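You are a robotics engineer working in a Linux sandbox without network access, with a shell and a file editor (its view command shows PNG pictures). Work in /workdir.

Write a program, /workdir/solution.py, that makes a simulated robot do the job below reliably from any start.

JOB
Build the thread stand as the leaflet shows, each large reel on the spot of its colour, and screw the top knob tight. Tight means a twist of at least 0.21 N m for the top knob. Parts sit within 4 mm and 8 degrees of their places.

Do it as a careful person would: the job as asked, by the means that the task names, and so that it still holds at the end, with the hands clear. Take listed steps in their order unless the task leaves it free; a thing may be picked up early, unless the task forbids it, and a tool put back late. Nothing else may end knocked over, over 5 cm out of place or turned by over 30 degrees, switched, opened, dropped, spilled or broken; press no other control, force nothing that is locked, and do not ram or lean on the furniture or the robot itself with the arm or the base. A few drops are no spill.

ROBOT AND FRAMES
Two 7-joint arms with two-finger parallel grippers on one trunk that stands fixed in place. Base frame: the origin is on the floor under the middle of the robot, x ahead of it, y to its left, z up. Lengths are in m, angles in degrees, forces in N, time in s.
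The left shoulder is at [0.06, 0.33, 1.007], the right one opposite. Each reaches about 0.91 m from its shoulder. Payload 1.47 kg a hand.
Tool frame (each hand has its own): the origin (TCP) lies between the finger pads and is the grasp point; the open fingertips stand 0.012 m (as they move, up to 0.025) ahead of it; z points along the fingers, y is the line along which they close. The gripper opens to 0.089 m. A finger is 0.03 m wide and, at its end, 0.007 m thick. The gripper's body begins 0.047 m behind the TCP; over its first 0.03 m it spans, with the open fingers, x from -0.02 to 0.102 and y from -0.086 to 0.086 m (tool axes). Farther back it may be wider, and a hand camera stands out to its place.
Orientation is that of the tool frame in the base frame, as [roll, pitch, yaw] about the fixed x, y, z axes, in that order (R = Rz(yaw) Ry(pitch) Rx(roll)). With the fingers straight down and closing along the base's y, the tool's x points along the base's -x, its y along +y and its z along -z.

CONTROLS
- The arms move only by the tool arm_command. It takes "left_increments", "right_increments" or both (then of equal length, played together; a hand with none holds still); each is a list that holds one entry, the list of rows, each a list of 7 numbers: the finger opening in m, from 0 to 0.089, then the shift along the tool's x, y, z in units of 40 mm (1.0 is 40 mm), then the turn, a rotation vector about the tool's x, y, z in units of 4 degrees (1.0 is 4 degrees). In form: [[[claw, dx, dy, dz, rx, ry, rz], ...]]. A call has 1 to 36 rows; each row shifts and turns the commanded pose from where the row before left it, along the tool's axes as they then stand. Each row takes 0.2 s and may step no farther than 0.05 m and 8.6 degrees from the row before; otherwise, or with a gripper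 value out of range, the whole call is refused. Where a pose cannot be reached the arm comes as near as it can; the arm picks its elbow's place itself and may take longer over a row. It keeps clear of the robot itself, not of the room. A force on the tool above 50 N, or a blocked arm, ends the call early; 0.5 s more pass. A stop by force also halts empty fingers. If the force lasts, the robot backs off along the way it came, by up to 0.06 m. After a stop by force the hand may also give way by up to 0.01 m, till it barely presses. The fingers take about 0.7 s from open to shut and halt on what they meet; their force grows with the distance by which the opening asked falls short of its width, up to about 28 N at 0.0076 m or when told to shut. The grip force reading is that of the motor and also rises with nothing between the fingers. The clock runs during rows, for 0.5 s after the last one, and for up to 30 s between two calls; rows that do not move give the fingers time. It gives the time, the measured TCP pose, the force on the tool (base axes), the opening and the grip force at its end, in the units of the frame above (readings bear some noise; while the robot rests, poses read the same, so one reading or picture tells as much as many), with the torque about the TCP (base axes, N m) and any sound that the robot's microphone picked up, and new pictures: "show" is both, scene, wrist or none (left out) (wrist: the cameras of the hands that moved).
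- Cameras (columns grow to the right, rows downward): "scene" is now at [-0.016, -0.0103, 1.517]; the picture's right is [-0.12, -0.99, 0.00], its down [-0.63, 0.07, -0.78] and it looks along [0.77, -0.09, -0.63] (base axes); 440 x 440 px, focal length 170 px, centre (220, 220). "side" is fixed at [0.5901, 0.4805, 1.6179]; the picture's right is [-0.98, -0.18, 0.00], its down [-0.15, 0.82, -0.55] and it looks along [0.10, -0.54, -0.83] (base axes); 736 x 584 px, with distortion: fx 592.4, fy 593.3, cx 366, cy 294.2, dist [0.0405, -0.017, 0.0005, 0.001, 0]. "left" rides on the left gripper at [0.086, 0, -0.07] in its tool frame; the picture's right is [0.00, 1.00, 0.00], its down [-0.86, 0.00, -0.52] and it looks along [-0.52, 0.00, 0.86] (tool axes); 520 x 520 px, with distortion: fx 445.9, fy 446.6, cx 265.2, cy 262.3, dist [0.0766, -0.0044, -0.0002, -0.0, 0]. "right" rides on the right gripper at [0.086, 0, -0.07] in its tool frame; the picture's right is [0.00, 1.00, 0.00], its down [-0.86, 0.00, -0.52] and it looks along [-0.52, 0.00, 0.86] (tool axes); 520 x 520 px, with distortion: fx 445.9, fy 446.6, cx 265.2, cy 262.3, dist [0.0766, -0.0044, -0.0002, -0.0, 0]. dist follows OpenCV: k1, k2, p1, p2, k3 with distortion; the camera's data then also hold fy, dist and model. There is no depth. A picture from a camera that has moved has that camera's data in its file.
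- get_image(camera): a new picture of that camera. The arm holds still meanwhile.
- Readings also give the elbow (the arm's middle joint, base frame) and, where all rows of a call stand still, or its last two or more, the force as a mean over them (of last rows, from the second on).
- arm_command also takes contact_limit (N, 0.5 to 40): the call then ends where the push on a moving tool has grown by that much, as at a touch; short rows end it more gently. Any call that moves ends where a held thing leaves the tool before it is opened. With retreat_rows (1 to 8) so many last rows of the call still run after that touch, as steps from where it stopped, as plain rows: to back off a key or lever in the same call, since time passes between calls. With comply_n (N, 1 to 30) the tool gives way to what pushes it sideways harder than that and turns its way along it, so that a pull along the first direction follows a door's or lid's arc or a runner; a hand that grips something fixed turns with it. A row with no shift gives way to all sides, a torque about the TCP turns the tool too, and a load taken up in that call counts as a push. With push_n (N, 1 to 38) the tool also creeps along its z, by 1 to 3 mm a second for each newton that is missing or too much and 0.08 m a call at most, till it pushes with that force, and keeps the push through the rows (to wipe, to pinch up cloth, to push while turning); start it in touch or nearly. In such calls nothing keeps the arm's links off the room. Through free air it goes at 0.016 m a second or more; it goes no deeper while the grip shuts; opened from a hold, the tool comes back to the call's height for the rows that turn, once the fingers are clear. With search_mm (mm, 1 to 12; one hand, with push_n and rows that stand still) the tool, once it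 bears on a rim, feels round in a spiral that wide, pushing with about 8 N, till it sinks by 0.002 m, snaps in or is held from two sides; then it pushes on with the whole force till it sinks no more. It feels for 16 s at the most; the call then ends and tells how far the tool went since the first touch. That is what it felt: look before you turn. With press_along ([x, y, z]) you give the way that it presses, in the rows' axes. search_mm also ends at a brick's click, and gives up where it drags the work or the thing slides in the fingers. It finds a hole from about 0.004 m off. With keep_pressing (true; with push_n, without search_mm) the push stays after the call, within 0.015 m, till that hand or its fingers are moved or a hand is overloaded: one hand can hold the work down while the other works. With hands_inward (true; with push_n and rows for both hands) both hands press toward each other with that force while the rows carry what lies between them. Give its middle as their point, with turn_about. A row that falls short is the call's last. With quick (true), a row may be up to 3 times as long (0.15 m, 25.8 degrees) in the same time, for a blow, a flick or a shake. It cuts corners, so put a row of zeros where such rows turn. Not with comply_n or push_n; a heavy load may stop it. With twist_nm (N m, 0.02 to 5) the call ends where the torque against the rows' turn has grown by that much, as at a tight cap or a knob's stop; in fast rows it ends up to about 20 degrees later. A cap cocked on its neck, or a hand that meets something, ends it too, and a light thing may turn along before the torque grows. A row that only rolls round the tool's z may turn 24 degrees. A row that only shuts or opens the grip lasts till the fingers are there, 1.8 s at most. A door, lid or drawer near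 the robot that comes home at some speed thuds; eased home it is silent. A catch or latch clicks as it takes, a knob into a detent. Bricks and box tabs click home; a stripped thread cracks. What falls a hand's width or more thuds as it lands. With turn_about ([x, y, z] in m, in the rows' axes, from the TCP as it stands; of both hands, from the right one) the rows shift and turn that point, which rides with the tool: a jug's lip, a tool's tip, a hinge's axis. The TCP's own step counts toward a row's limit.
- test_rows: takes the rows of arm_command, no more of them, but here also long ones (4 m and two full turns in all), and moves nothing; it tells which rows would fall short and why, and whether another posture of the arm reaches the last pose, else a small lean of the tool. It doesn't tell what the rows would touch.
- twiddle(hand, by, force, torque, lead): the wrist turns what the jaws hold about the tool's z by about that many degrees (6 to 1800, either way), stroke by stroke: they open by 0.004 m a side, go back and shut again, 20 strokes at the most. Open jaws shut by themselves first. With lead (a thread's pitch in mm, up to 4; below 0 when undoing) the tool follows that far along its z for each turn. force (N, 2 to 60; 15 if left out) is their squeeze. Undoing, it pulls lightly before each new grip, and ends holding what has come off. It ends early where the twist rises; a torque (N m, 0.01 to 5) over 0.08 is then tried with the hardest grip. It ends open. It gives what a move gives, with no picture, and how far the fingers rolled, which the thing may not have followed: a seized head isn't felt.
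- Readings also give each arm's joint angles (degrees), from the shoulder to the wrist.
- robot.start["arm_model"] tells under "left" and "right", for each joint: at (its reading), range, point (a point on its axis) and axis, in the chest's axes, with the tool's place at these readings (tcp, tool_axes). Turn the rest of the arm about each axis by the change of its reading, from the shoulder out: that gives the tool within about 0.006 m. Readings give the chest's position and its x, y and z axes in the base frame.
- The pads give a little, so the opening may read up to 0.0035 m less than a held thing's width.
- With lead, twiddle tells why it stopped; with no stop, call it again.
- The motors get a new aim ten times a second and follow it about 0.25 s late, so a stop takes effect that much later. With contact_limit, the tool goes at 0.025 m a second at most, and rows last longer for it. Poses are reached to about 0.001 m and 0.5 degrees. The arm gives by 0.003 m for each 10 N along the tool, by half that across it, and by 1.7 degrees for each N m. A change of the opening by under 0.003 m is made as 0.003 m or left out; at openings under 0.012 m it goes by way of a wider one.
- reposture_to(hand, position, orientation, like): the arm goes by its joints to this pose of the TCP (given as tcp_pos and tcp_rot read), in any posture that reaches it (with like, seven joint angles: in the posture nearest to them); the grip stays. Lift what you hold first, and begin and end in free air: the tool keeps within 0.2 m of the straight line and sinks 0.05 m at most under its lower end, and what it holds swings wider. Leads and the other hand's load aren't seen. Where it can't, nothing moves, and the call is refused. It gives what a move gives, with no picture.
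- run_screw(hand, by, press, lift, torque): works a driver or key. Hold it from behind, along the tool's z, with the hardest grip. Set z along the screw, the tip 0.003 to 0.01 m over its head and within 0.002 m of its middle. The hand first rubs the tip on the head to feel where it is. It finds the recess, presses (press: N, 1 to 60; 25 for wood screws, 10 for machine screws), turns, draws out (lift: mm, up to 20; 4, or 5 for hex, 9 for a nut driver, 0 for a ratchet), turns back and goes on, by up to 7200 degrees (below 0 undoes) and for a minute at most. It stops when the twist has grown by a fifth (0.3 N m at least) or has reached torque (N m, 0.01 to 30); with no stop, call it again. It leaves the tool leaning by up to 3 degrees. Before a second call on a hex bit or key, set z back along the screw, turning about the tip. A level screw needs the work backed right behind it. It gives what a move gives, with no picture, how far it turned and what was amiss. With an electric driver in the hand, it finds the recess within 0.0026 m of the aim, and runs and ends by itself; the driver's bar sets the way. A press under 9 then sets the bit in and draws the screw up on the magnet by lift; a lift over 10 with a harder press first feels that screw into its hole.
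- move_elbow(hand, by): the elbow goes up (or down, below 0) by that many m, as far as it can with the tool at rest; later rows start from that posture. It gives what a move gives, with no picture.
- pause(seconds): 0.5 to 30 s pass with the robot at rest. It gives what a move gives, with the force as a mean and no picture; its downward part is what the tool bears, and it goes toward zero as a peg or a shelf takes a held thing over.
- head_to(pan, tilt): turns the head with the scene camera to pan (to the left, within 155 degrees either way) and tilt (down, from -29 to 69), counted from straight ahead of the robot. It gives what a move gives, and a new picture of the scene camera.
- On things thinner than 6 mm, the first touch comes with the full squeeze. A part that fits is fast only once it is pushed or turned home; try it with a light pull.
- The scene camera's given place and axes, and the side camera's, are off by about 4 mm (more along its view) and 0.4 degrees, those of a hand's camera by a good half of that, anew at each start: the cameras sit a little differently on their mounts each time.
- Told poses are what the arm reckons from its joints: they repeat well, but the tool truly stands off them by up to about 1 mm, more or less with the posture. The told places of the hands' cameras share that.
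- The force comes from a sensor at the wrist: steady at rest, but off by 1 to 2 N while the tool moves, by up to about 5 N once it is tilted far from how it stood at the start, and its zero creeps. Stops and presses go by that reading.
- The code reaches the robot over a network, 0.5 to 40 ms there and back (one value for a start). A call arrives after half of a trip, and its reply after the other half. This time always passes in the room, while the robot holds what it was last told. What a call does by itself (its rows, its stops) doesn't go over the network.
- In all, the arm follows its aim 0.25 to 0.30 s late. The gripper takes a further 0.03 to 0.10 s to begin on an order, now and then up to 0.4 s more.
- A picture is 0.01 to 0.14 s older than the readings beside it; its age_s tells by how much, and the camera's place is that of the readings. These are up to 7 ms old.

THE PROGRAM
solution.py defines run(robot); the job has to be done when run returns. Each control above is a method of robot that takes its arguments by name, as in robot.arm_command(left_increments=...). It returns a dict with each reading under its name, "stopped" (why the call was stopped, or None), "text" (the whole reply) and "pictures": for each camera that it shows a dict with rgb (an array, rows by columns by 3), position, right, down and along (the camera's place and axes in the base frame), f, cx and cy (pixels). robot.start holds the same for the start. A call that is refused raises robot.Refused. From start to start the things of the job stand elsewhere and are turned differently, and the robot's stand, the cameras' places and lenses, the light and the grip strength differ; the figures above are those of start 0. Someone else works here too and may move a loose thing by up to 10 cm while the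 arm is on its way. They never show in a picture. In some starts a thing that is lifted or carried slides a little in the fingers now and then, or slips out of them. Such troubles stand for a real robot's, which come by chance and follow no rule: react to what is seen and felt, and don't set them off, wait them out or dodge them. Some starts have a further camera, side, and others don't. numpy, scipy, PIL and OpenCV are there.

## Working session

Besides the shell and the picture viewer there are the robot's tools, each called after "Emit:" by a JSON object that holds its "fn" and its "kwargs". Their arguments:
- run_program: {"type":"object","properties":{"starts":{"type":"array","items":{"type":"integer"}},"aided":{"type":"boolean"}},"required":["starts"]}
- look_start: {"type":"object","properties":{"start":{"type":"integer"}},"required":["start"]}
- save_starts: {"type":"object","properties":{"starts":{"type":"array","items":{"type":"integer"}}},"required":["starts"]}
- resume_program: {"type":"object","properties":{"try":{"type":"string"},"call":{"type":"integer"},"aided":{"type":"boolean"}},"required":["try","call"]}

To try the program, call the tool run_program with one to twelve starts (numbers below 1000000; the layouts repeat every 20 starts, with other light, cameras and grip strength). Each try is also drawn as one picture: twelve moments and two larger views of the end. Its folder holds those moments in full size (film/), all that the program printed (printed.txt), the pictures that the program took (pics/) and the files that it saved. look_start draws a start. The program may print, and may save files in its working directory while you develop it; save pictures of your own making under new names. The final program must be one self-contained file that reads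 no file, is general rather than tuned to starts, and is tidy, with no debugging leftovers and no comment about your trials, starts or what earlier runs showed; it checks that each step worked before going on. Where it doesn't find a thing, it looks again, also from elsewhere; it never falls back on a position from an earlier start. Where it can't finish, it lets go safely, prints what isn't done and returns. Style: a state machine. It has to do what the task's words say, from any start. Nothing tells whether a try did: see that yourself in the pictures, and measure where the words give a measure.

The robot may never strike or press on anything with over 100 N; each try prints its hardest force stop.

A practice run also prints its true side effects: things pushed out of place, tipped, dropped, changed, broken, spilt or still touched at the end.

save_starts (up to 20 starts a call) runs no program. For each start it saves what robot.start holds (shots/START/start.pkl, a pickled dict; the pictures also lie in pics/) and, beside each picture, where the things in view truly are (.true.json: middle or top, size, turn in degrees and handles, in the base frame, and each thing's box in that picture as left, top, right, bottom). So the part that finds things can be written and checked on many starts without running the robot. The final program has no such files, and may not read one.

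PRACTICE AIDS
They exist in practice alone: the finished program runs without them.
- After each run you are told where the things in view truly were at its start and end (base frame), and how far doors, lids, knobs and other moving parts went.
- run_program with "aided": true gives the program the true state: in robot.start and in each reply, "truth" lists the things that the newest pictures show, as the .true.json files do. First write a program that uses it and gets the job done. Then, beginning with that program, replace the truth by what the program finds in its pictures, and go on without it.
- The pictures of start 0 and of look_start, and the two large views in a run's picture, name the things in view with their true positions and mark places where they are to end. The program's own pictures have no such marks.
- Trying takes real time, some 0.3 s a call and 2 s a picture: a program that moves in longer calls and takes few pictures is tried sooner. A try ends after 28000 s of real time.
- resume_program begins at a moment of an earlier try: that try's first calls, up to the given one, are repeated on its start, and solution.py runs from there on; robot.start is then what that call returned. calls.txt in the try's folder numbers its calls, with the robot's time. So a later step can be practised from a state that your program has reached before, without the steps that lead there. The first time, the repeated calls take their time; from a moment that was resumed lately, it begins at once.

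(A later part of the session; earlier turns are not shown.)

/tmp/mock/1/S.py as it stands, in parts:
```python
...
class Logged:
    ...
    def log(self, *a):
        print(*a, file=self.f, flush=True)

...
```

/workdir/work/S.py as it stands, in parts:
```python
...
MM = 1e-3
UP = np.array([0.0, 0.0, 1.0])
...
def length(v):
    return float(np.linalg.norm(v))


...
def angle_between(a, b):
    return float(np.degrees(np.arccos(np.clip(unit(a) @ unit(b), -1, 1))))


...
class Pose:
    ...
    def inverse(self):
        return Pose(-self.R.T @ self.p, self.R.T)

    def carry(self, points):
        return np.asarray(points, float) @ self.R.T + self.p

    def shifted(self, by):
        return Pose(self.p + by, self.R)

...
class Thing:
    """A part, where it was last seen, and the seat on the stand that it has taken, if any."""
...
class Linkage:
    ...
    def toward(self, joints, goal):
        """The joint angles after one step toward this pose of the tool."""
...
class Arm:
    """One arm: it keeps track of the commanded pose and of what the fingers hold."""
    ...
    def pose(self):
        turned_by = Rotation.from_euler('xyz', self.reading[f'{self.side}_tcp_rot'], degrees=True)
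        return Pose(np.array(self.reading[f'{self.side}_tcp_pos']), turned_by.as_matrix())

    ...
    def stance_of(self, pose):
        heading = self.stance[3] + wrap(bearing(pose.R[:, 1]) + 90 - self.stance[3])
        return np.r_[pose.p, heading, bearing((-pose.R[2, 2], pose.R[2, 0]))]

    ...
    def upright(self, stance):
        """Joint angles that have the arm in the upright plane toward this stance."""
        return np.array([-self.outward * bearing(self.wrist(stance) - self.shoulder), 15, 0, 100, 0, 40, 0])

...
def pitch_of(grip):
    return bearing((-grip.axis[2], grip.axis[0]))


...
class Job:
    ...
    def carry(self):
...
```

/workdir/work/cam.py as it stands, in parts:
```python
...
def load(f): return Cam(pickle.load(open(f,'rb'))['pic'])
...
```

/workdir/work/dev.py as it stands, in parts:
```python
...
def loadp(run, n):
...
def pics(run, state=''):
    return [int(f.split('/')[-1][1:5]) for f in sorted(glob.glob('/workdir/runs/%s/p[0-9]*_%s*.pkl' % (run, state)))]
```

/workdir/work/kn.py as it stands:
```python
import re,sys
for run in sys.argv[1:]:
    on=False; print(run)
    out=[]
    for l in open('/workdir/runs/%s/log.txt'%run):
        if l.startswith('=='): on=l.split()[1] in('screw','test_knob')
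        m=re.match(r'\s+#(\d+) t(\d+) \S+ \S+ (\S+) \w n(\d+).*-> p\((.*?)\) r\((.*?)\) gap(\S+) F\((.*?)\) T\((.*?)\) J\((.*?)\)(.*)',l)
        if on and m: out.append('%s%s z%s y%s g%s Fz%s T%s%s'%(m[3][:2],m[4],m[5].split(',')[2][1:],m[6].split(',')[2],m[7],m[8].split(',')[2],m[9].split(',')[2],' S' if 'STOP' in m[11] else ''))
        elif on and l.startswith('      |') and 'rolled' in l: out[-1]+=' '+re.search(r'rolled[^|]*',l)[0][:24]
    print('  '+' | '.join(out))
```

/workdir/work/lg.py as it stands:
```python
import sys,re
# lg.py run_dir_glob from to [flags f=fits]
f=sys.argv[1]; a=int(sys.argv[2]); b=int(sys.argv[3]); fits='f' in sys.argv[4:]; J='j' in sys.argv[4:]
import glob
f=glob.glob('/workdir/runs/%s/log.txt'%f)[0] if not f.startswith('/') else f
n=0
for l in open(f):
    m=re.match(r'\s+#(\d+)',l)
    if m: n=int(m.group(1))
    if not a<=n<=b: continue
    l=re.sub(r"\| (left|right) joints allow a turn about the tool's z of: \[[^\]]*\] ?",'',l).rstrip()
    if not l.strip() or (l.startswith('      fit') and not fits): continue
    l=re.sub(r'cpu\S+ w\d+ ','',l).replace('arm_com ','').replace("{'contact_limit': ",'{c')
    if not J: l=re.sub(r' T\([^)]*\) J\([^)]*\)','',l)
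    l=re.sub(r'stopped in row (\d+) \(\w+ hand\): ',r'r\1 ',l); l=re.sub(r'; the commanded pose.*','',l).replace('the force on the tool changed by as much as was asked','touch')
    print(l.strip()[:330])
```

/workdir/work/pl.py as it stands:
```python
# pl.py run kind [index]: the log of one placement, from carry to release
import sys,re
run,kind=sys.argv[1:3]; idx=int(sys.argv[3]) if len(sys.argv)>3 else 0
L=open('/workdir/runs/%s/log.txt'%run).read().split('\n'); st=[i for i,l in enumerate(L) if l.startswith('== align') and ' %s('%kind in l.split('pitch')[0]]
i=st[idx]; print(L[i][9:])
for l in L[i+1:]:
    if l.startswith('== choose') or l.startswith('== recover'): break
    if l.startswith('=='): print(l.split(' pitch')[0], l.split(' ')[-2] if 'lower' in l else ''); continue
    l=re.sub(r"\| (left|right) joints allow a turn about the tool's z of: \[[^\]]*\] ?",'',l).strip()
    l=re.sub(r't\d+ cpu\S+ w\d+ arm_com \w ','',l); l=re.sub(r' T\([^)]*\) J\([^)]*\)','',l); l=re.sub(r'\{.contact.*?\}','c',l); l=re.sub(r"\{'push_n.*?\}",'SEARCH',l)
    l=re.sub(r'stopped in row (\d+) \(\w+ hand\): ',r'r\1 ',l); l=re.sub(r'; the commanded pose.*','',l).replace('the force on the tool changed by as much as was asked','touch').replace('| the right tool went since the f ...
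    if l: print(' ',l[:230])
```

View /workdir/work/a.png

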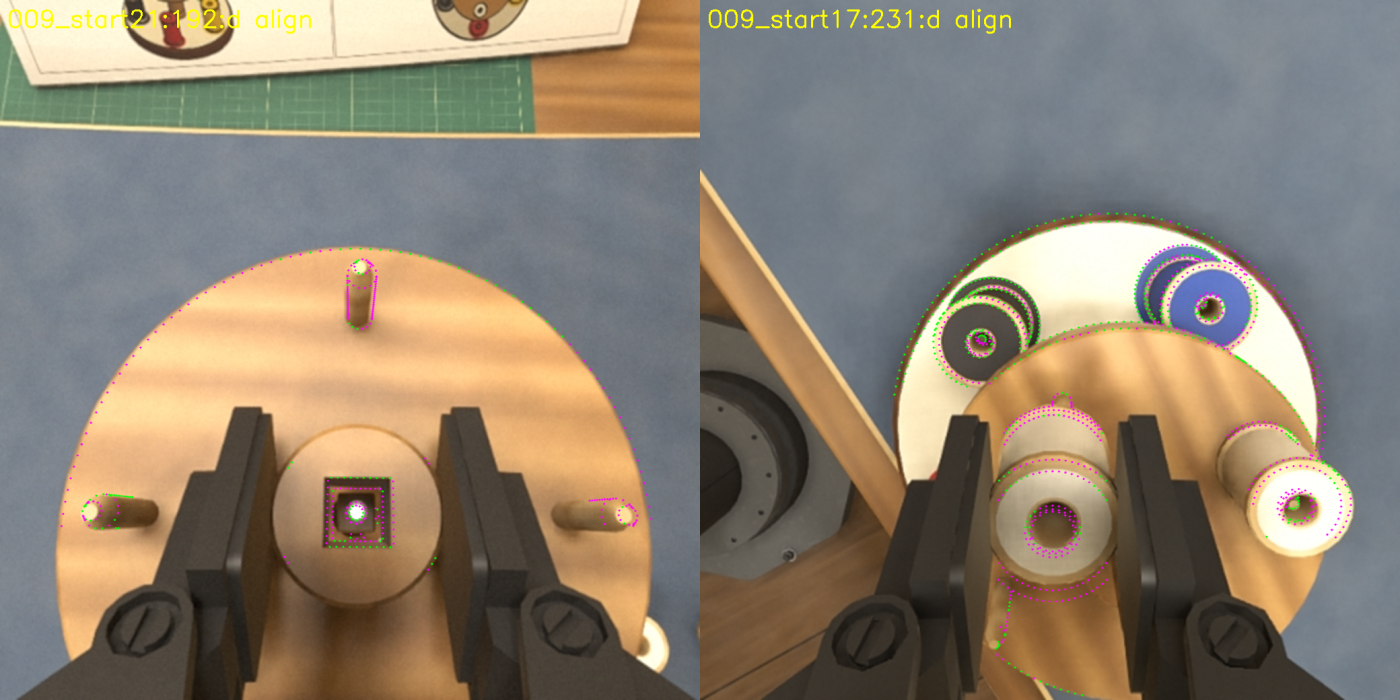

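```bash
cd /workdir && python3 work/lg.py 009_start21 202 235 f | grep -v "^fit base" | cut -c1-200 | head -50; python3 work/pl.py 009_start17 small 1 | cut -c1-200 | head -40
```

```text
#202 t344 r n2 {'push_n': 6, 'search_mm': 2.0} -> p(650.5,-66.7,901.5) r(-179.6,-47.9,-0.4) gap33.2 F(-2.2,-0.3,2.5) STOP r2 it sank and bears again, or is held from two sides
| the right tool went since the first touch: [-0.0018, -0.0015, -0.0002]
SETBACK the tier does not go down to its place
== recover t344 right tier(659.9,-65.6,855.2;t1.8 y-0) pitch47 -> upper tier tier(664.4,-63.8,849.6;t0.0 y-0)
== carry t344 right tier(659.9,-65.6,855.2;t1.8 y-0) pitch47 ->  tier(711.9,-250.5,750.6;t0.0 y0)
#204 t351 r n30  -> p(704.2,-249.5,843.6) r(180.0,-46.6,-15.2) gap33.2 F(-0.8,0.3,-1.0)
#206 t352 r n3  -> p(703.8,-248.6,809.3) r(-179.9,-46.6,-15.2) gap33.2 F(-1.0,0.3,-1.0)
== align t352 right tier(712.1,-249.8,762.8;t0.9 y-15) pitch47 ->  tier(711.9,-250.5,750.6;t0.0 y0)
#207 pic right cpu0.0
fit tier(712.1,-249.8,762.8;t0.9 y-15) -> (710.2,-249.8,759.8;t0.8 y-15) s0.49 n139 v0.75
fit tier(711.8,-250.4,757.0;t1.1 y-15) -> (711.7,-250.4,757.2;t1.3 y-15) s0.88 n259 v0.76
fit tier(711.8,-250.4,757.0;t1.1 y-15) -> (711.7,-250.4,757.2;t1.3 y-15) s0.88 n259 v0.76
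fit tier(711.8,-250.4,757.1;t1.1 y-15) -> (711.7,-250.4,757.2;t1.3 y-15) s0.88 n258 v0.76
fit tier(711.2,-250.2,757.0;t1.8 y-15) -> (711.2,-250.2,757.0;t1.7 y-15) s0.70 n185 v0.74
fit tier(711.4,-250.2,758.2;t1.7 y-15) -> (711.7,-250.4,757.2;t1.3 y-15) s0.88 n258 v0.76
fit tier(712.8,-250.7,757.0;t4.5 y-15) -> (712.9,-250.7,756.9;t4.4 y-15) s0.56 n164 v0.78
#208 t356 r n2  -> p(702.9,-249.1,814.2) r(-179.6,-47.6,-15.4) gap33.2 F(-0.8,0.3,-0.7)
== lower t356 right tier(711.8,-250.9,762.3;t0.8 y-15) pitch47 ->  tier(711.9,-250.5,750.6;t0.0 y0)
#209 t357 r n4 {c4} -> p(703.5,-249.0,802.8) r(-179.6,-47.7,-15.5) gap33.2 F(-1.2,0.3,0.2) STOP r4 touch
== release t357 right tier(712.5,-250.9,750.9;t0.8 y-15) pitch47 ->  tier(711.9,-250.5,750.6;t0.0 y0)
#210 t358 r n2  -> p(703.6,-248.9,802.8) r(-179.6,-47.7,-15.5) gap44.8 F(-0.7,0.5,0.5)
#212 t360 r n3  -> p(703.3,-248.5,842.3) r(179.7,-47.8,-15.0) gap44.8 F(-0.8,0.1,0.7)
#213 pic right cpu0.0
fit tier(711.9,-250.5,750.6;t0.0 y0) -> (713.3,-250.5,750.9;t0.4 y-1) s0.35 n55 v0.70
== choose t360 right tier(711.9,-250.5,750.6;t0.0 y0) pitch47 ->  tier(711.9,-250.5,750.6;t0.0 y0)
== survey t360
#215 t362 r n9  -> p(703.5,-247.7,1030.3) r(179.7,-47.7,-14.9) gap44.8 F(-0.9,0.1,0.6)
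#216 t364 repostu r n0  -> p(674.1,-250.3,1030.8) r(-180.0,-31.1,0.1) gap44.8 F(-0.9,-0.3,0.2)
#217 t365 r n2  -> p(674.0,-250.3,1030.7) r(-180.0,-31.1,0.1) gap88.8 F(-0.8,0.0,0.4)
#218 t366 r n3  -> p(674.0,-250.3,1030.7) r(-180.0,-31.1,0.1) gap88.8 F(-0.8,-0.2,0.2)
#220 t367 r n3  -> p(674.4,-250.4,976.3) r(-180.0,-31.1,0.1) gap88.8 F(-0.6,0.3,0.6)
#221 pic right cpu0.0
== examine t367
== choose t367
== approach t367 right tier(713.1,-249.3,750.6;t0.1 y75) pitch47 -> upper tier tier(661.5,-64.0,849.6;t0.0 y0)
#223 t370 r n4  -> p(674.6,-250.6,1030.3) r(-180.0,-31.1,0.1) gap88.8 F(-0.6,0.3,0.4)
#224 t371 repostu r n0  -> p(705.3,-248.9,1029.6) r(179.9,-46.9,0.2) gap88.8 F(-1.4,0.4,0.3)
#225 t372 r n2  -> p(705.5,-248.9,1031.1) r(-180.0,-47.0,0.1) gap45.2 F(-1.1,0.1,0.5)
#226 t374 r n3  -> p(705.7,-250.0,1031.0) r(-180.0,-47.0,0.1) gap45.2 F(-0.9,0.2,0.7)
#228 t376 r n8  -> p(706.4,-249.3,838.1) r(-179.9,-47.3,0.0) gap45.2 F(-0.6,0.1,0.5)
#229 pic right cpu0.0
fit tier(713.1,-249.3,750.6;t0.1 y75) -> (713.2,-251.7,751.9;t0.3 y75) s0.79 n130 v0.65
fit tier(713.1,-251.9,797.9;t179.7 y69) -> (713.2,-252.1,796.6;t178.9 y88) s0.18 n21 v0.83
fit tier(713.2,-251.7,751.9;t0.3 y75) -> (713.3,-251.5,751.6;t0.8 y75) s0.80 n133 v0.66
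== grasp t376 right tier(713.2,-251.7,751.9;t0.3 y75) pitch47 -> upper tier tier(661.5,-64.0,849.6;t0.0 y0)
#230 t377 r n2  -> p(706.1,-251.5,836.9) r(-179.9,-47.3,-0.1) gap45.2 F(-1.1,0.0,0.8)
#231 t379 r n8 {c4} -> p(705.8,-251.4,797.8) r(-179.9,-47.3,0.0) gap45.2 F(-1.1,0.6,0.6)
#232 t380 r n2  -> p(706.1,-251.4,798.0) r(-179.9,-46.9,-0.1) gap34.4 F(-1.5,0.7,1.4)
== carry t380 right tier(713.2,-251.2,751.9;t0.3 y75) pitch47 -> upper tier tier(661.5,-64.0,849.6;t0.0 y0)
#234 t386 r n28  -> p(655.3,-66.0,1005.9) r(-180.0,-46.8,14.9) gap34.4 F(-1.3,0.3,-1.1)
t335 right small(664.0,-105.8,914.2;t0.3 y75) pitch20 -> small reel 4 small(664.9,-105.3,862.8;t0.0 y-4)
  #211 pic right cpu0.0
  fit small(664.0,-105.8,914.2;t0.3 y75) -> (664.3,-105.4,914.3;t0.5 y75) s0.68 n161 v0.98
  fit small(664.3,-105.5,914.1;t0.5 y75) -> (664.3,-105.4,914.2;t0.5 y75) s0.68 n164 v0.98
  fit small(664.2,-105.5,914.0;t0.5 y75) -> (664.3,-105.4,914.2;t0.5 y75) s0.68 n162 v0.98
  fit small(661.5,-115.9,907.6;t12.8 y75) -> (661.5,-115.9,907.6;t13.0 y75) s0.42 n102 v1.00
  fit small(663.2,-108.8,911.5;t4.2 y75) -> (663.2,-108.8,911.5;t4.2 y75) s0.55 n135 v0.98
  fit small(660.3,-117.0,906.8;t14.5 y75) -> (659.8,-118.1,907.0;t16.6 y75) s0.49 n106 v1.00
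  fit small(663.1,-108.7,911.7;t4.2 y75) -> (663.2,-108.7,911.5;t4.2 y75) s0.56 n139 v0.98
  fit tier(667.4,-57.6,847.8;t0.0 y-3) -> (667.6,-57.7,848.6;t0.1 y-3) s0.80 n221 v0.66
  #212 n2  -> p(664.1,-108.4,956.9) r(180.0,-20.4,74.9) gap27.9 F(-0.2,-0.1,0.2)
== lower t338 right small(665.4,-104.3,916.4;t0.1 y75) small(665.2,-104.7,862.8;t0.0
  #213 n12 c -> p(664.6,-108.2,904.2) r(179.9,-20.4,74.9) gap27.9 F(-0.2,-0.1,1.0) STOP r12 touch
== release t341 right small(665.9,-104.1,863.7;t0.0 y75) 
  #214 n2  -> p(664.6,-108.3,904.2) r(180.0,-20.4,74.9) gap40.0 F(-0.2,-0.1,0.4)
  #216 n3  -> p(664.7,-109.1,945.2) r(179.9,-20.4,74.9) gap40.0 F(-0.3,-0.2,0.4)
  #217 pic right cpu0.0
  fit tier(667.6,-57.7,847.8;t0.0 y-3) -> (667.4,-57.5,848.3;t0.1 y-2) s0.85 n238 v0.64
  fit small(665.5,-104.4,862.8;t0.0 y-2) -> (665.5,-104.1,863.5;t0.4 y-2) s0.77 n213 v0.99
```

```bash
cd /workdir && cat work/dev.py | head -60; cat > work/t20.py <<'EOF'
import sys,re,glob,pickle; sys.path.insert(0,'/workdir/work')
from dev import *
st=pickle.load(open(sorted(glob.glob('/workdir/shots/*/start.pkl'))[0],'rb'))
class R: start=st
arms={'l':Arm(R,'left'),'r':Arm(R,'right')}
rows=[]
for f in sorted(glob.glob('/workdir/runs/009_*/log.txt')):
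    for l in open(f):
        m=re.search(r'repostu (\w) n0 .*p\(([^)]*)\) r\(([^)]*)\).*J\(([^)]*)\)',l)
        if not m: continue
        a=arms[m.group(1)]; p,r,J=[np.array(eval(m.group(i)),float) for i in (2,3,4)]
        P=Pose(p/1e3,Rotation.from_euler('xyz',r,degrees=True).as_matrix()); a.stance=np.zeros(5); s=a.stance_of(P)
        q=a.upright(s)
        for _ in range(12): q=a.linkage.toward(q,P)
        rows.append((np.abs(q-J).max(),f.split('/')[3],m.group(1),np.round(s[3:]),J,np.round(q)))
d=np.array([r[0] for r in rows]); print(len(d),np.percentile(d,[50,90,95,99,100]))
for r in sorted(rows,key=lambda r:-r[0])[:14]: print(*r[1:])
print(np.percentile([abs(r[4][2]) for r in rows],[50,90,99,100]),np.percentile([abs(r[5][2]) for r in rows],[50,90,99,100]))
print(arms['l'].linkage.ranges)
EOF
python3 work/t20.py; python3 work/lg.py 009_start25 0 400 j | grep -n -B14 -m1 "fall short" | cut -c1-260
```

```text
import sys, glob, pickle, time, types
src = ''.join(open(f).read() for f in sorted(glob.glob('/workdir/src/*.py')))
open('/workdir/work/S.py', 'w').write(src)
sys.path.insert(0, '/workdir/work')
from S import *
def loadv(f):
    d = pickle.load(open(f, 'rb')); r = d['read']; P = d['pic']
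    h = min(('left', 'right'), key=lambda h: length(np.array(r[h + '_tcp_pos']) - P['position']))
    v = View(P, Pose(np.array(r[h + '_tcp_pos']), Rotation.from_euler('xyz', r[h + '_tcp_rot'], degrees=True).as_matrix()), r[h + '_finger_gap'], np.array(d.get('mount', np.zeros(3))))
    v.rgb = P['rgb']
    return v
Z0 = 0.7487
def truth():
    L = [('red', .625, .205), ('yellow', .71, .13), ('green', .625, .13), ('blue', .71, .28), ('black', .71, .205), ('column', .765, -.37), ('tier', .73, -.255), ('cushion', .685, -.385), ('knob', .625, .28), ('base', .8, -.05)] + [('small', .605, -.205 - .06 * i) for i in range(4)]
    return [Thing(k, Pose(np.array([x, y, Z0]))) for k, x, y in L]
def draw(v, things, others=(), k=2, crop=None):
    rgb = getattr(v, 'rgb', None); rgb = v.image.astype(np.uint8) if rgb is None else rgb
    im = cv2.resize(np.ascontiguousarray(rgb[:, :, ::-1]), None, fx=k, fy=k, interpolation=cv2.INTER_CUBIC)
    for t in things:
        e, _ = v.edges(t, [o for o in list(things) + list(others) if o is not t], 4)
        if not len(e.points): continue
        off, st = v.offsets(e, t.pose, 1.5)
        for p, o, s in zip(v.project(t.pose.carry(e.points)), off, st):
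            cv2.circle(im, tuple(np.round(((p + .5) * k - .5) * 16).astype(int)), 16, (0, 255, 0) if s > 3 and abs(o) < 1.1 else (255, 0, 255), -1, cv2.LINE_AA, 4)
    if crop is not None:
        c, r = crop; c = np.clip(np.round(c * k).astype(int), r * k, 520 * k - r * k); im = im[c[1] - r * k:c[1] + r * k, c[0] - r * k:c[0] + r * k]
    return im
def sheet(ims, cols, name='/workdir/work/a.png', size=None):
    if size: ims = [cv2.resize(i, (size, size), interpolation=cv2.INTER_AREA) for i in ims]
    ims = list(ims)
    while len(ims) % cols: ims.append(np.zeros_like(ims[0]))
    cv2.imwrite(name, np.vstack([np.hstack(ims[i:i + cols]) for i in range(0, len(ims), cols)]))
def calib(v,key):
    c=pickle.load(open('/workdir/work/cams.pkl','rb'))[key]
    v.eye=v.eye+v.axes.T@c[:3]; v.axes=Rotation.from_rotvec(c[3:]).as_matrix().T@v.axes; return v
def mounted(f,fc):
    m=loadv(fc).mount_error(); v=loadv(f); v.eye=v.eye+v.tool.R@m; return v
def desc(t): return '%s(%.0f,%.0f,%.1f;t%.0f y%.0f)'%(t.kind,t.middle[0]*1e3,t.middle[1]*1e3,(t.pose.p[2]-Z0)*1e3,t.tilt,t.pose.yaw if t.tilt<45 else bearing(t.pose.axis))
def loadp(run, n):
    f = glob.glob('/workdir/runs/%s/p%04d_*.pkl' % (run, n))[0] if not run.startswith('/') else glob.glob('%s/p%04d_*.pkl' % (run, n))[0]
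    d = pickle.load(open(f, 'rb')); r = d['read']; P = d['pic']; h = d['side']; P['rgb'] = cv2.imdecode(P['png'], 1)
    v = View(P, Pose(np.array(r[h + '_tcp_pos']), Rotation.from_euler('xyz', r[h + '_tcp_rot'], degrees=True).as_matrix()), r[h + '_finger_gap'], d['mount'])
    v.rgb = P['rgb']; v.state = d['state']; v.mount = d['mount']; v.side = h; v.gap = r[h + '_finger_gap']; v.n = n
    seats = {s.name: s for step in LEAFLET for s in step}
    v.things = [Thing(k, Pose(p, R), seats.get(s)) for k, p, R, s, held in d['things']]
    v.held = next((t for t, q in zip(v.things, d['things']) if q[4]), None)
    return v
def pics(run, state=''):
    return [int(f.split('/')[-1][1:5]) for f in sorted(glob.glob('/workdir/runs/%s/p[0-9]*_%s*.pkl' % (run, state)))]
398 [ 2.79563053 24.1279877  26.95587416 52.96645109 59.26588706]
009_start20 r [75. 35.] [-66.  57.  81.  72. -22.  81. -73.] [-38.  32.  22.  72.  24.  82. -98.]
009_start24 l [132. -44.] [ 56.  33. -60.  92.  75.  55. 101.] [ 15.  20.  -5.  95.  47.  37. 111.]
009_start18 r [45. 57.] [ 12.  25.  25. 105. -39.  -5.  24.] [ 21.  23.  22. 107.  16.  -6. -24.]
009_start27 r [45. 57.] [ 11.  25.  26. 105. -38.  -4.  22.] [ 21.  23.  22. 107.  16.  -5. -25.]
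009_start25 r [45. 57.] [ 12.  25.  25. 105. -38.  -4.  23.] [ 22.  23.  21. 107.  15.  -6. -24.]
009_start17 r [45. 57.] [ 12.  25.  25. 104. -39.  -4.  25.] [ 23.  23.  19. 107.  14.  -6. -22.]
009_start24 l [-48.  60.] [-62.  37.  80. 117.  27.   9. -73.] [ -19.   13.   27.  111.   77.   31. -103.]
009_start22 r [45. 57.] [ 12.  25.  25. 105. -37.  -5.  23.] [ 22.  23.  21. 107.  15.  -6. -24.]
009_start21 r [ 0. 47.] [ 26.   5. -29. 123.  33.   7. -33.] [-10.   4.   7. 124.  22.   6. -25.]
009_start19 r [ 0. 47.] [ 24.   5. -28. 123.  34.   7. -34.] [-11.   4.   8. 124.  24.   6. -26.]
009_start23 r [ 0. 47.] [ 22.   4. -25. 123.  32.   6. -32.] [-10.   4.   7. 124.  22.   5. -25.]
009_start27 r [-0. 47.] [ 21.   4. -24. 123.  30.   6. -31.] [-10.   4.   7. 124.  21.   5. -24.]
009_start26 r [15. 47.] [ 76.  35. -44.  91.   4.  20.  28.] [ 57.  29. -21.  90. -26.  23.  48.]
009_start26 l [ 0. 47.] [-17.   9.  20. 118. -33.   8.  33.] [ 12.   9.  -8. 119. -17.   6.  20.]
[ 3.   19.   45.18 81.  ] [ 2.  8. 22. 27.]
[[-175.  175.]
 [-116.  118.]
 [-175.  175.]
 [  -3.  181.]
 [-175.  175.]
 [ -95.  178.]
 [-175.  175.]]
142-#124 t176 l n2  -> p(702.6,280.1,800.8) r(179.5,-46.9,0.4) gap36.0 F(0.1,-0.1,0.3) T(0.02,0.05,0.01) J(41,51,-52,116,-44,-34,70)
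143-== carry t176 left blue(709.8,280.0,749.6;t0.1 y-0) pitch47 -> blue reel blue(726.4,-7.4,772.7;t0.0 y0)
144-#126 t183 l n31  -> p(721.7,-2.4,884.3) r(179.7,-46.8,-44.4) gap36.0 F(0.0,-0.1,0.2) T(0.05,0.03,0.01) J(32,61,-37,55,-101,-46,112)
145-== align t183 left blue(726.8,-7.4,833.1;t0.3 y-45) pitch47 -> blue reel blue(726.4,-7.4,772.7;t0.0 y0)
146-#127 pic left cpu0.0
147-#128 t184 l n2  -> p(721.6,-2.4,886.4) r(179.7,-46.8,-44.4) gap36.0 F(0.2,0.1,0.2) T(0.03,0.05,-0.02) J(32,61,-38,54,-101,-46,112)
148-== lower t184 left blue(726.4,-7.4,833.0;t0.5 y-45) pitch47 -> blue reel blue(726.3,-7.3,772.7;t0.0 y-0)
149-#129 t188 l n13 {c4} -> p(722.1,-2.9,824.9) r(179.7,-46.9,-44.4) gap36.0 F(0.4,-0.6,1.1) T(0.07,0.08,0.00) J(30,64,-32,61,-95,-40,100) STOP r13 touch
150-== release t188 left blue(726.9,-8.0,771.5;t0.5 y-45) pitch47 -> blue reel blue(726.3,-7.3,772.7;t0.0 y-0)
151-#130 t189 l n2  -> p(722.1,-2.9,824.9) r(179.7,-46.9,-44.4) gap48.0 F(0.5,-0.3,0.9) T(0.10,0.11,-0.02) J(30,64,-32,61,-95,-40,100)
152-#132 t190 l n3  -> p(722.1,-3.0,870.0) r(-179.8,-46.8,-44.9) gap48.0 F(0.3,-0.3,0.6) T(0.08,0.07,0.00) J(32,62,-36,56,-100,-44,109)
153-#133 pic left cpu0.0
154-== choose t190 left blue(727.1,-7.9,772.7;t0.0 y-0) pitch47 -> blue reel blue(726.3,-7.3,772.7;t0.0 y-0)
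155-== approach t190 right column(765.5,-370.0,748.7;t0.1 y-0) pitch47 -> column column(665.0,-52.0,772.7;t0.0 y-0)
156:#134 test_rows: left hand would fall short: row 5, 6 (row 5: the arm is stretched; short by 0.027 m and 0.0 degrees; another posture of the arm reaches the last pose)
```

```bash
cd /workdir && cat work/x_probe.py; python3 work/kn.py 009_start21 009_start17 009_start22 | cut -c1-250 | head -90
```

```text
_test_knob = Job.test_knob


def test_knob(self):
    nxt = _test_knob(self)
    arm = self.move.arm
    key = int(abs(self.robot.start['left_tcp_pos'][0]) * 1e4) % 3
    self.robot.log('   PROBE key', key, 'twist', self.knob_twist, os.getcwd())
    print('twist %.2f probe %d' % (self.knob_twist, key))
    if key == 0 and self.knob_twist > TIGHT:
        for _ in range(12):
            arm.roll(2, 0.5)
        for _ in range(3):
            arm.roll(-1, -0.5)
    return nxt


Job.test_knob = test_knob
009_start21
  ar8 z58.6 y-33.9 g26.8 Fz3.3 T0.01 | tw0 z56.1 y-144.7 g41.6 Fz0.1 T-0.02 rolled: 1010.0  | tw0 z53.6 y-145.0 g41.6 Fz-0.1 T-0.01 rolled: 900.0  | tw0 z53.4 y2.4 g41.2 Fz0.1 T-0.01 S rolled: 183.0  | ar2 z53.4 y2.4 g28.0 Fz0.0 T-0.03 | ar6 z53.4 y-
009_start17
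  ar8 z56.9 y-4.2 g27.9 Fz3.5 T0.03 | tw0 z53.6 y-144.7 g42.8 Fz0.5 T0.00 rolled: 1040.0  | tw0 z52.2 y-135.4 g42.8 Fz0.9 T-0.01 rolled: 890.0  | tw0 z51.8 y-62.3 g42.0 Fz0.8 T0.00 S rolled: 132.0  | ar2 z51.8 y-62.2 g27.6 Fz1.0 T0.00 | ar6 z51.8 y-6
009_start22
  ar8 z57.7 y-63.9 g27.4 Fz2.9 T0.03 | tw0 z56.4 y-144.9 g41.4 Fz0.0 T0.00 rolled: 980.0  | tw0 z55.6 y-135.3 g41.4 Fz0.3 T0.00 rolled: 890.0  | tw0 z54.9 y41.6 g42.2 Fz-0.4 T-0.02 S rolled: 232.0  | ar2 z54.9 y41.6 g27.4 Fz-0.2 T-0.05 | ar6 z54.9 y3
```

```bash
cd /workdir && for s in 21 17 22 16 18 19 20 23 24 27; do python3 work/kn.py 009_start$s | tr '|' '\n' | sed 's/ Fz[-0-9.]*//; s/ rolled://' | tail -n +4 | tr '\n' '|' | cut -c1-900; echo; done; grep -A3 "twiddle" runs/009_start21/log.txt | cut -c1-420 | sed -n 7,24p
```

```text
 tw0 z53.6 y-145.0 g41.6 T-0.01 900.0  | tw0 z53.4 y2.4 g41.2 T-0.01 S 183.0  | ar2 z53.4 y2.4 g28.0 T-0.03 | ar6 z53.4 y-0.5 g28.0 T0.14 | tw0 z53.8 y-0.2 g42.4 T-0.02 360.0  | ar2 z53.8 y-0.2 g28.0 T-0.05 | ar6 z53.8 y-3.0 g28.0 T0.13 | tw0 z53.9 y-2.6 g42.4 T-0.01 360.0  | ar2 z53.9 y-2.6 g28.0 T0.02 | ar6 z53.9 y-5.4 g27.6 T0.09 | tw0 z54.1 y-125.5 g42.4 T0.00 360.0 |

 tw0 z52.2 y-135.4 g42.8 T-0.01 890.0  | tw0 z51.8 y-62.3 g42.0 T0.00 S 132.0  | ar2 z51.8 y-62.2 g27.6 T0.00 | ar6 z51.8 y-64.3 g27.6 T0.30|

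 tw0 z55.6 y-135.3 g41.4 T0.00 890.0  | tw0 z54.9 y41.6 g42.2 T-0.02 S 232.0  | ar2 z54.9 y41.6 g27.4 T-0.05 | ar6 z54.9 y39.3 g27.7 T0.34|

 tw0 z54.5 y-140.6 g41.6 T0.00 900.0  | tw0 z54.3 y77.9 g41.2 T0.01 S 206.0  | ar2 z54.3 y77.9 g27.9 T0.03 | ar6 z54.3 y75.3 g27.9 T0.21 | tw0 z54.2 y87.4 g42.8 T0.00 S 279.0  | ar2 z54.2 y87.4 g27.2 T0.06 | ar6 z54.2 y84.9 g27.6 T0.32|

 tw0 z52.8 y-144.5 g41.6 T0.00 900.0  | tw0 z52.4 y13.9 g41.6 T-0.01 S 183.0  | ar2 z52.4 y13.9 g27.2 T-0.06 | ar6 z52.4 y11.5 g27.6 T0.35|

 tw0 z51.3 y-134.2 g41.2 T-0.02 890.0  | tw0 z50.8 y12.8 g41.2 T-0.02 S 193.0  | ar2 z50.8 y12.8 g27.3 T-0.08 | ar6 z50.8 y10.7 g27.3 T0.47 | ar4 z50.7 y8.4 g27.6 T0.37 | ar4 z50.6 y6.3 g27.6 T0.31 | ar4 z50.6 y4.2 g27.6 T0.29 | ar4 z50.6 y2.3 g27.6 T0.25 | ar4 z50.5 y0.2 g27.9 T0.22 | ar4 z50.5 y-2.1 g27.9 T0.17 | ar4 z50.5 y-3.8 g27.9 T0.20 | ar4 z50.5 y-5.9 g27.9 T0.16 | ar4 z50.5 y-7.8 g27.6 T0.15 | ar4 z50.5 y-10.1 g27.6 T0.13 | ar4 z50.5 y-11.9 g27.6 T0.07 | ar4 z50.5 y-14.1 g27.3 T0.05 | ar2 z50.5 y-14.1 g27.3 T-0.20 | ar2 z50.5 y-13.1 g27.3 T-0.38 | ar2 z50.5 y-12.0 g27.6 T-0.36|

 tw0 z51.5 y-135.4 g42.9 T-0.04 890.0  | tw0 z49.5 y59.2 g41.6 T-0.04 S 400.0  | ar2 z49.6 y59.2 g27.1 T-0.03 | ar6 z49.5 y56.6 g27.7 T0.22 | ar4 z49.5 y54.6 g27.7 T0.23 | ar4 z49.3 y52.7 g27.7 T0.24 | ar4 z49.2 y50.3 g28.1 T0.20 | ar4 z49.2 y48.6 g28.1 T0.18 | ar4 z49.2 y46.5 g28.1 T0.14 | ar4 z49.2 y44.6 g28.1 T0.12 | ar4 z49.2 y42.5 g27.7 T0.12 | ar4 z49.1 y40.1 g27.7 T0.06 | ar4 z49.1 y38.3 g27.7 T0.06 | ar4 z49.1 y36.0 g27.1 T-0.02 | ar4 z49.0 y34.5 g27.1 T0.08 | ar4 z49.1 y32.7 g26.7 T0.20 | ar2 z49.1 y32.7 g26.7 T-0.28 | ar2 z49.0 y33.2 g27.1 T-0.35 | ar2 z49.0 y34.5 g27.1 T-0.43|

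 tw0 z50.1 y-145.5 g42.0 T0.00 900.0  | tw0 z49.7 y34.7 g42.4 T0.00 S 295.0  | ar2 z49.7 y34.8 g27.2 T0.01 | ar6 z49.7 y32.5 g27.2 T0.32|

 tw0 z51.1 y-140.5 g41.6 T0.00 900.0  | tw0 z51.1 y30.6 g41.6 T0.00 S 182.0  | ar2 z51.1 y30.6 g27.2 T-0.03 | ar6 z51.1 y28.5 g27.2 T0.34 | ar4 z51.1 y26.3 g27.5 T0.34 | ar4 z51.1 y24.2 g27.5 T0.31 | ar4 z51.1 y22.2 g27.5 T0.29 | ar4 z51.0 y20.0 g28.0 T0.23 | ar4 z51.0 y18.2 g28.0 T0.24 | ar4 z51.0 y16.0 g28.0 T0.20 | ar4 z51.0 y14.0 g28.0 T0.19 | ar4 z51.0 y12.0 g28.0 T0.16 | ar4 z51.0 y9.8 g27.5 T0.14 | ar4 z50.9 y8.1 g27.5 T0.12 | ar4 z51.0 y5.7 g27.5 T0.02 | ar4 z51.0 y3.8 g27.2 T0.03 | ar2 z51.0 y4.1 g27.2 T-0.37 | ar2 z51.0 y5.0 g27.2 T-0.32 | ar2 z50.9 y6.0 g27.5 T-0.36|

 tw0 z53.0 y-145.5 g42.8 T0.01 900.0  | tw0 z53.1 y61.4 g41.7 T0.01 S 206.0  | ar2 z53.2 y61.4 g27.2 T0.04 | ar6 z53.2 y58.8 g27.5 T0.37 | ar4 z53.1 y56.6 g27.5 T0.30 | ar4 z53.1 y54.9 g27.5 T0.23 | ar4 z53.1 y52.6 g28.1 T0.24 | ar4 z53.0 y50.7 g28.1 T0.24 | ar4 z53.0 y48.6 g28.1 T0.23 | ar4 z53.0 y46.8 g28.1 T0.17 | ar4 z53.0 y44.6 g28.1 T0.16 | ar4 z53.0 y42.3 g28.1 T0.14 | ar4 z53.0 y40.3 g27.5 T0.11 | ar4 z52.9 y38.4 g27.5 T0.10 | ar4 z52.9 y36.3 g27.5 T0.02 | ar4 z52.9 y34.4 g27.2 T0.11 | ar2 z52.9 y34.6 g27.2 T-0.35 | ar2 z52.9 y35.6 g27.2 T-0.36 | ar2 z52.9 y36.5 g27.2 T-0.38|

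== test_knob t787 right knob(657.8,-64.5,928.2;t0.8 y-79) pitch0 -> top knob knob(660.2,-63.5,923.6;t0.0 y-2)
   #410 t788 cpu0.0 w14 arm_com r n2  -> p(658.5,-65.5,953.4) r(-179.7,0.5,2.4) gap28.0 F(0.0,0.3,0.0) T(0.12,-0.11,-0.03) J(21,40,4,62,-2,78,22) 
--
   #412 t822 cpu0.0 w217 twiddle r n0 {'by': 360, 'lead': 1.0, 'torque': 0.33} -> p(657.9,-65.7,953.8) r(-179.5,0.4,-0.2) gap42.4 F(-0.8,0.0,0.2) T(0.00,-0.13,-0.02) J(21,40,4,63,-2,78,25) 
      | fingers rolled: 360.0 | strokes: 4
   #413 t824 cpu0.0 w12 arm_com r n2  -> p(658.0,-65.7,953.8) r(-179.5,0.4,-0.2) gap28.0 F(-0.3,0.2,0.1) T(0.12,-0.11,-0.05) J(21,40,4,63,-2,78,25) 
      | right joints allow a turn about the tool's z of: [160.0, -210.0]
--
   #415 t856 cpu0.0 w212 twiddle r n0 {'by': 360, 'lead': 1.0, 'torque': 0.33} -> p(658.6,-66.3,953.9) r(-179.5,0.9,-2.6) gap42.4 F(-0.6,-0.3,0.2) T(0.03,-0.08,-0.01) J(21,40,4,62,-2,79,27) 
      | fingers rolled: 360.0 | strokes: 4
   #416 t858 cpu0.0 w14 arm_com r n2  -> p(658.7,-65.7,953.9) r(-179.4,0.9,-2.6) gap28.0 F(-0.6,1.9,0.1) T(-0.10,-0.15,0.02) J(21,40,4,62,-2,79,27) 
      | right joints allow a turn about the tool's z of: [160.0, -220.0]
--
   #418 t892 cpu0.0 w244 twiddle r n0 {'by': 360, 'lead': 1.0, 'torque': 0.33} -> p(658.6,-66.5,954.1) r(178.7,0.0,-125.5) gap42.4 F(-0.5,0.1,0.1) T(-0.03,-0.07,0.00) J(33,41,-17,61,12,80,144) 
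      | fingers rolled: 360.0 | strokes: 5
   PROBE key 2 twist 0.09999999999999999 /workdir/runs/009_start21
== release t892 right knob(657.8,-64.5,928.2;t0.8 y-79) pitch0 -> top knob knob(660.2,-63.5,923.6;t0.0 y-2)
```

```bash
cd /workdir && cat work/t14.py; cat > work/t21.py <<'EOF'
import sys; sys.path.insert(0,'/workdir/work')
from dev import *
cv2.setNumThreads(1)
for run in sys.argv[1:]:
    for n in pics(run,'align'):
        v=loadp(run,n); thing=v.held
        if not thing: continue
        others=[t for t in v.things if t is not thing]; pad=v.tool.carry(UP*10*MM)
        fit=v.fit(thing,others,3*MM,(3*MM,2,4))
        if fit.score>=0.68: continue
        fits=[]
        for pitch,sunk in itertools.product(range(-24,25,6),np.array([-3,3,9,15])*MM):
            swung=Pose(pad,Rotation.from_rotvec(pitch*v.tool.R[:,1],degrees=True).as_matrix())
            guess=Thing(thing.kind,(swung@thing.pose.shifted(-pad)).shifted(-sunk*UP))
            fits.append(v.fit(guess,others,8*MM,(4*MM,4,4),(9,5)))
        fits=[v.fit(Thing(thing.kind,r.pose),others,0,(4*MM,4,4)) for r in sorted(fits,key=lambda r:-r.score)[:6]]
        b=max(fits,key=lambda f:f.score)
        f=lambda q:'%s t%.1f s%.2f l%.2f n%d'%(np.round((q.pose.p-thing.pose.p)*1e3,1),angle_between(q.pose.axis,thing.pose.axis),q.score,q.least,q.support)
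        if length(b.pose.p-fit.pose.p)>1e-3: print(run[9:],n,thing.kind,'p%.0f g%.1f'%(pitch_of(v.tool.inverse()@thing.pose),v.gap*1e3),f(fit),'|',f(b),flush=True)
EOF
(python3 work/t21.py 009_start{16,17,18,19,20,21} > /tmp/a1.txt & python3 work/t21.py 009_start{22,23,24,25,26,27} > /tmp/a2.txt; wait); cat /tmp/a1.txt /tmp/a2.txt
```

```text
import sys; sys.path.insert(0,'/workdir/work')
from dev import *
ims=[]
for a in sys.argv[1:]:
    run,n=a.split(':'); v=loadp(run,int(n)); job=Job.__new__(Job); job.scene=Scene(); job.scene.things=v.things
    arm=types.SimpleNamespace(pose=v.tool,hold=lambda t:None); job.move=Move(arm,v.held,0,None); old=desc(v.held); t=time.time(); job.measure_grip(v)
    print(a,old,desc(v.held),'%.2f'%v.fit(v.held,job.scene.others(v.held),0,(1e-5,.01,.01),(1.5,)).score,'%.1fs'%(time.time()-t))
    ims.append(draw(v,[v.held],job.scene.others(v.held),k=3,crop=(v.project(v.held.middle),130)))
sheet(ims,len(ims),size=400)
16 272 small p20 g27.9 [ 0.1  0.  -0.1] t0.5 s0.56 l0.47 n133 | [-14.1  -4.5  -6.9] t19.3 s0.58 l0.46 n99
17 231 small p20 g26.0 [ 0.4  0.2 -1. ] t0.1 s0.50 l0.44 n113 | [-0.6 -1.3 -8.4] t1.4 s0.54 l0.48 n115
17 246 small p20 g26.0 [-1.1 -1.4 -0.4] t0.6 s0.40 l0.37 n70 | [-2.7 -2.9 -7.4] t2.7 s0.76 l0.73 n155
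18 314 knob p0 g26.8 [-1.  -0.3  0.1] t0.1 s0.67 l0.59 n108 | [0.8 0.2 1.4] t1.5 s0.73 l0.70 n118
19 47 green p47 g36.0 [-0.7 -0.5 -2.1] t0.2 s0.43 l0.32 n91 | [  0.2  -0.6 -11.2] t0.7 s0.94 l0.93 n188
20 199 small p20 g26.1 [-2.8 -1.5  0.4] t0.3 s0.34 l0.24 n56 | [  3.4   2.4 -15. ] t4.1 s0.53 l0.46 n112
20 277 small p35 g26.1 [ 0.3  0.2 -0.5] t0.7 s0.58 l0.45 n131 | [-6.4 -4.  -3.2] t13.5 s0.62 l0.54 n101
21 47 green p47 g36.0 [-1.1 -0.2 -0.2] t0.3 s0.30 l0.25 n65 | [  0.    1.9 -13.5] t2.5 s0.91 l0.88 n198
21 207 tier p47 g33.2 [-1.9  0.  -3. ] t0.2 s0.49 l0.38 n139 | [-0.3 -0.6 -5.6] t1.2 s0.88 l0.87 n259
24 323 small p35 g27.2 [ 0.2 -0.2 -1.9] t0.5 s0.65 l0.60 n158 | [-0.2 -1.3 -3.2] t2.2 s0.70 l0.57 n161
26 840 small p20 g26.1 [-1.1 -1.  -0.2] t1.6 s0.60 l0.50 n134 | [-1.4 -0.9  1. ] t3.5 s0.77 l0.64 n165
```

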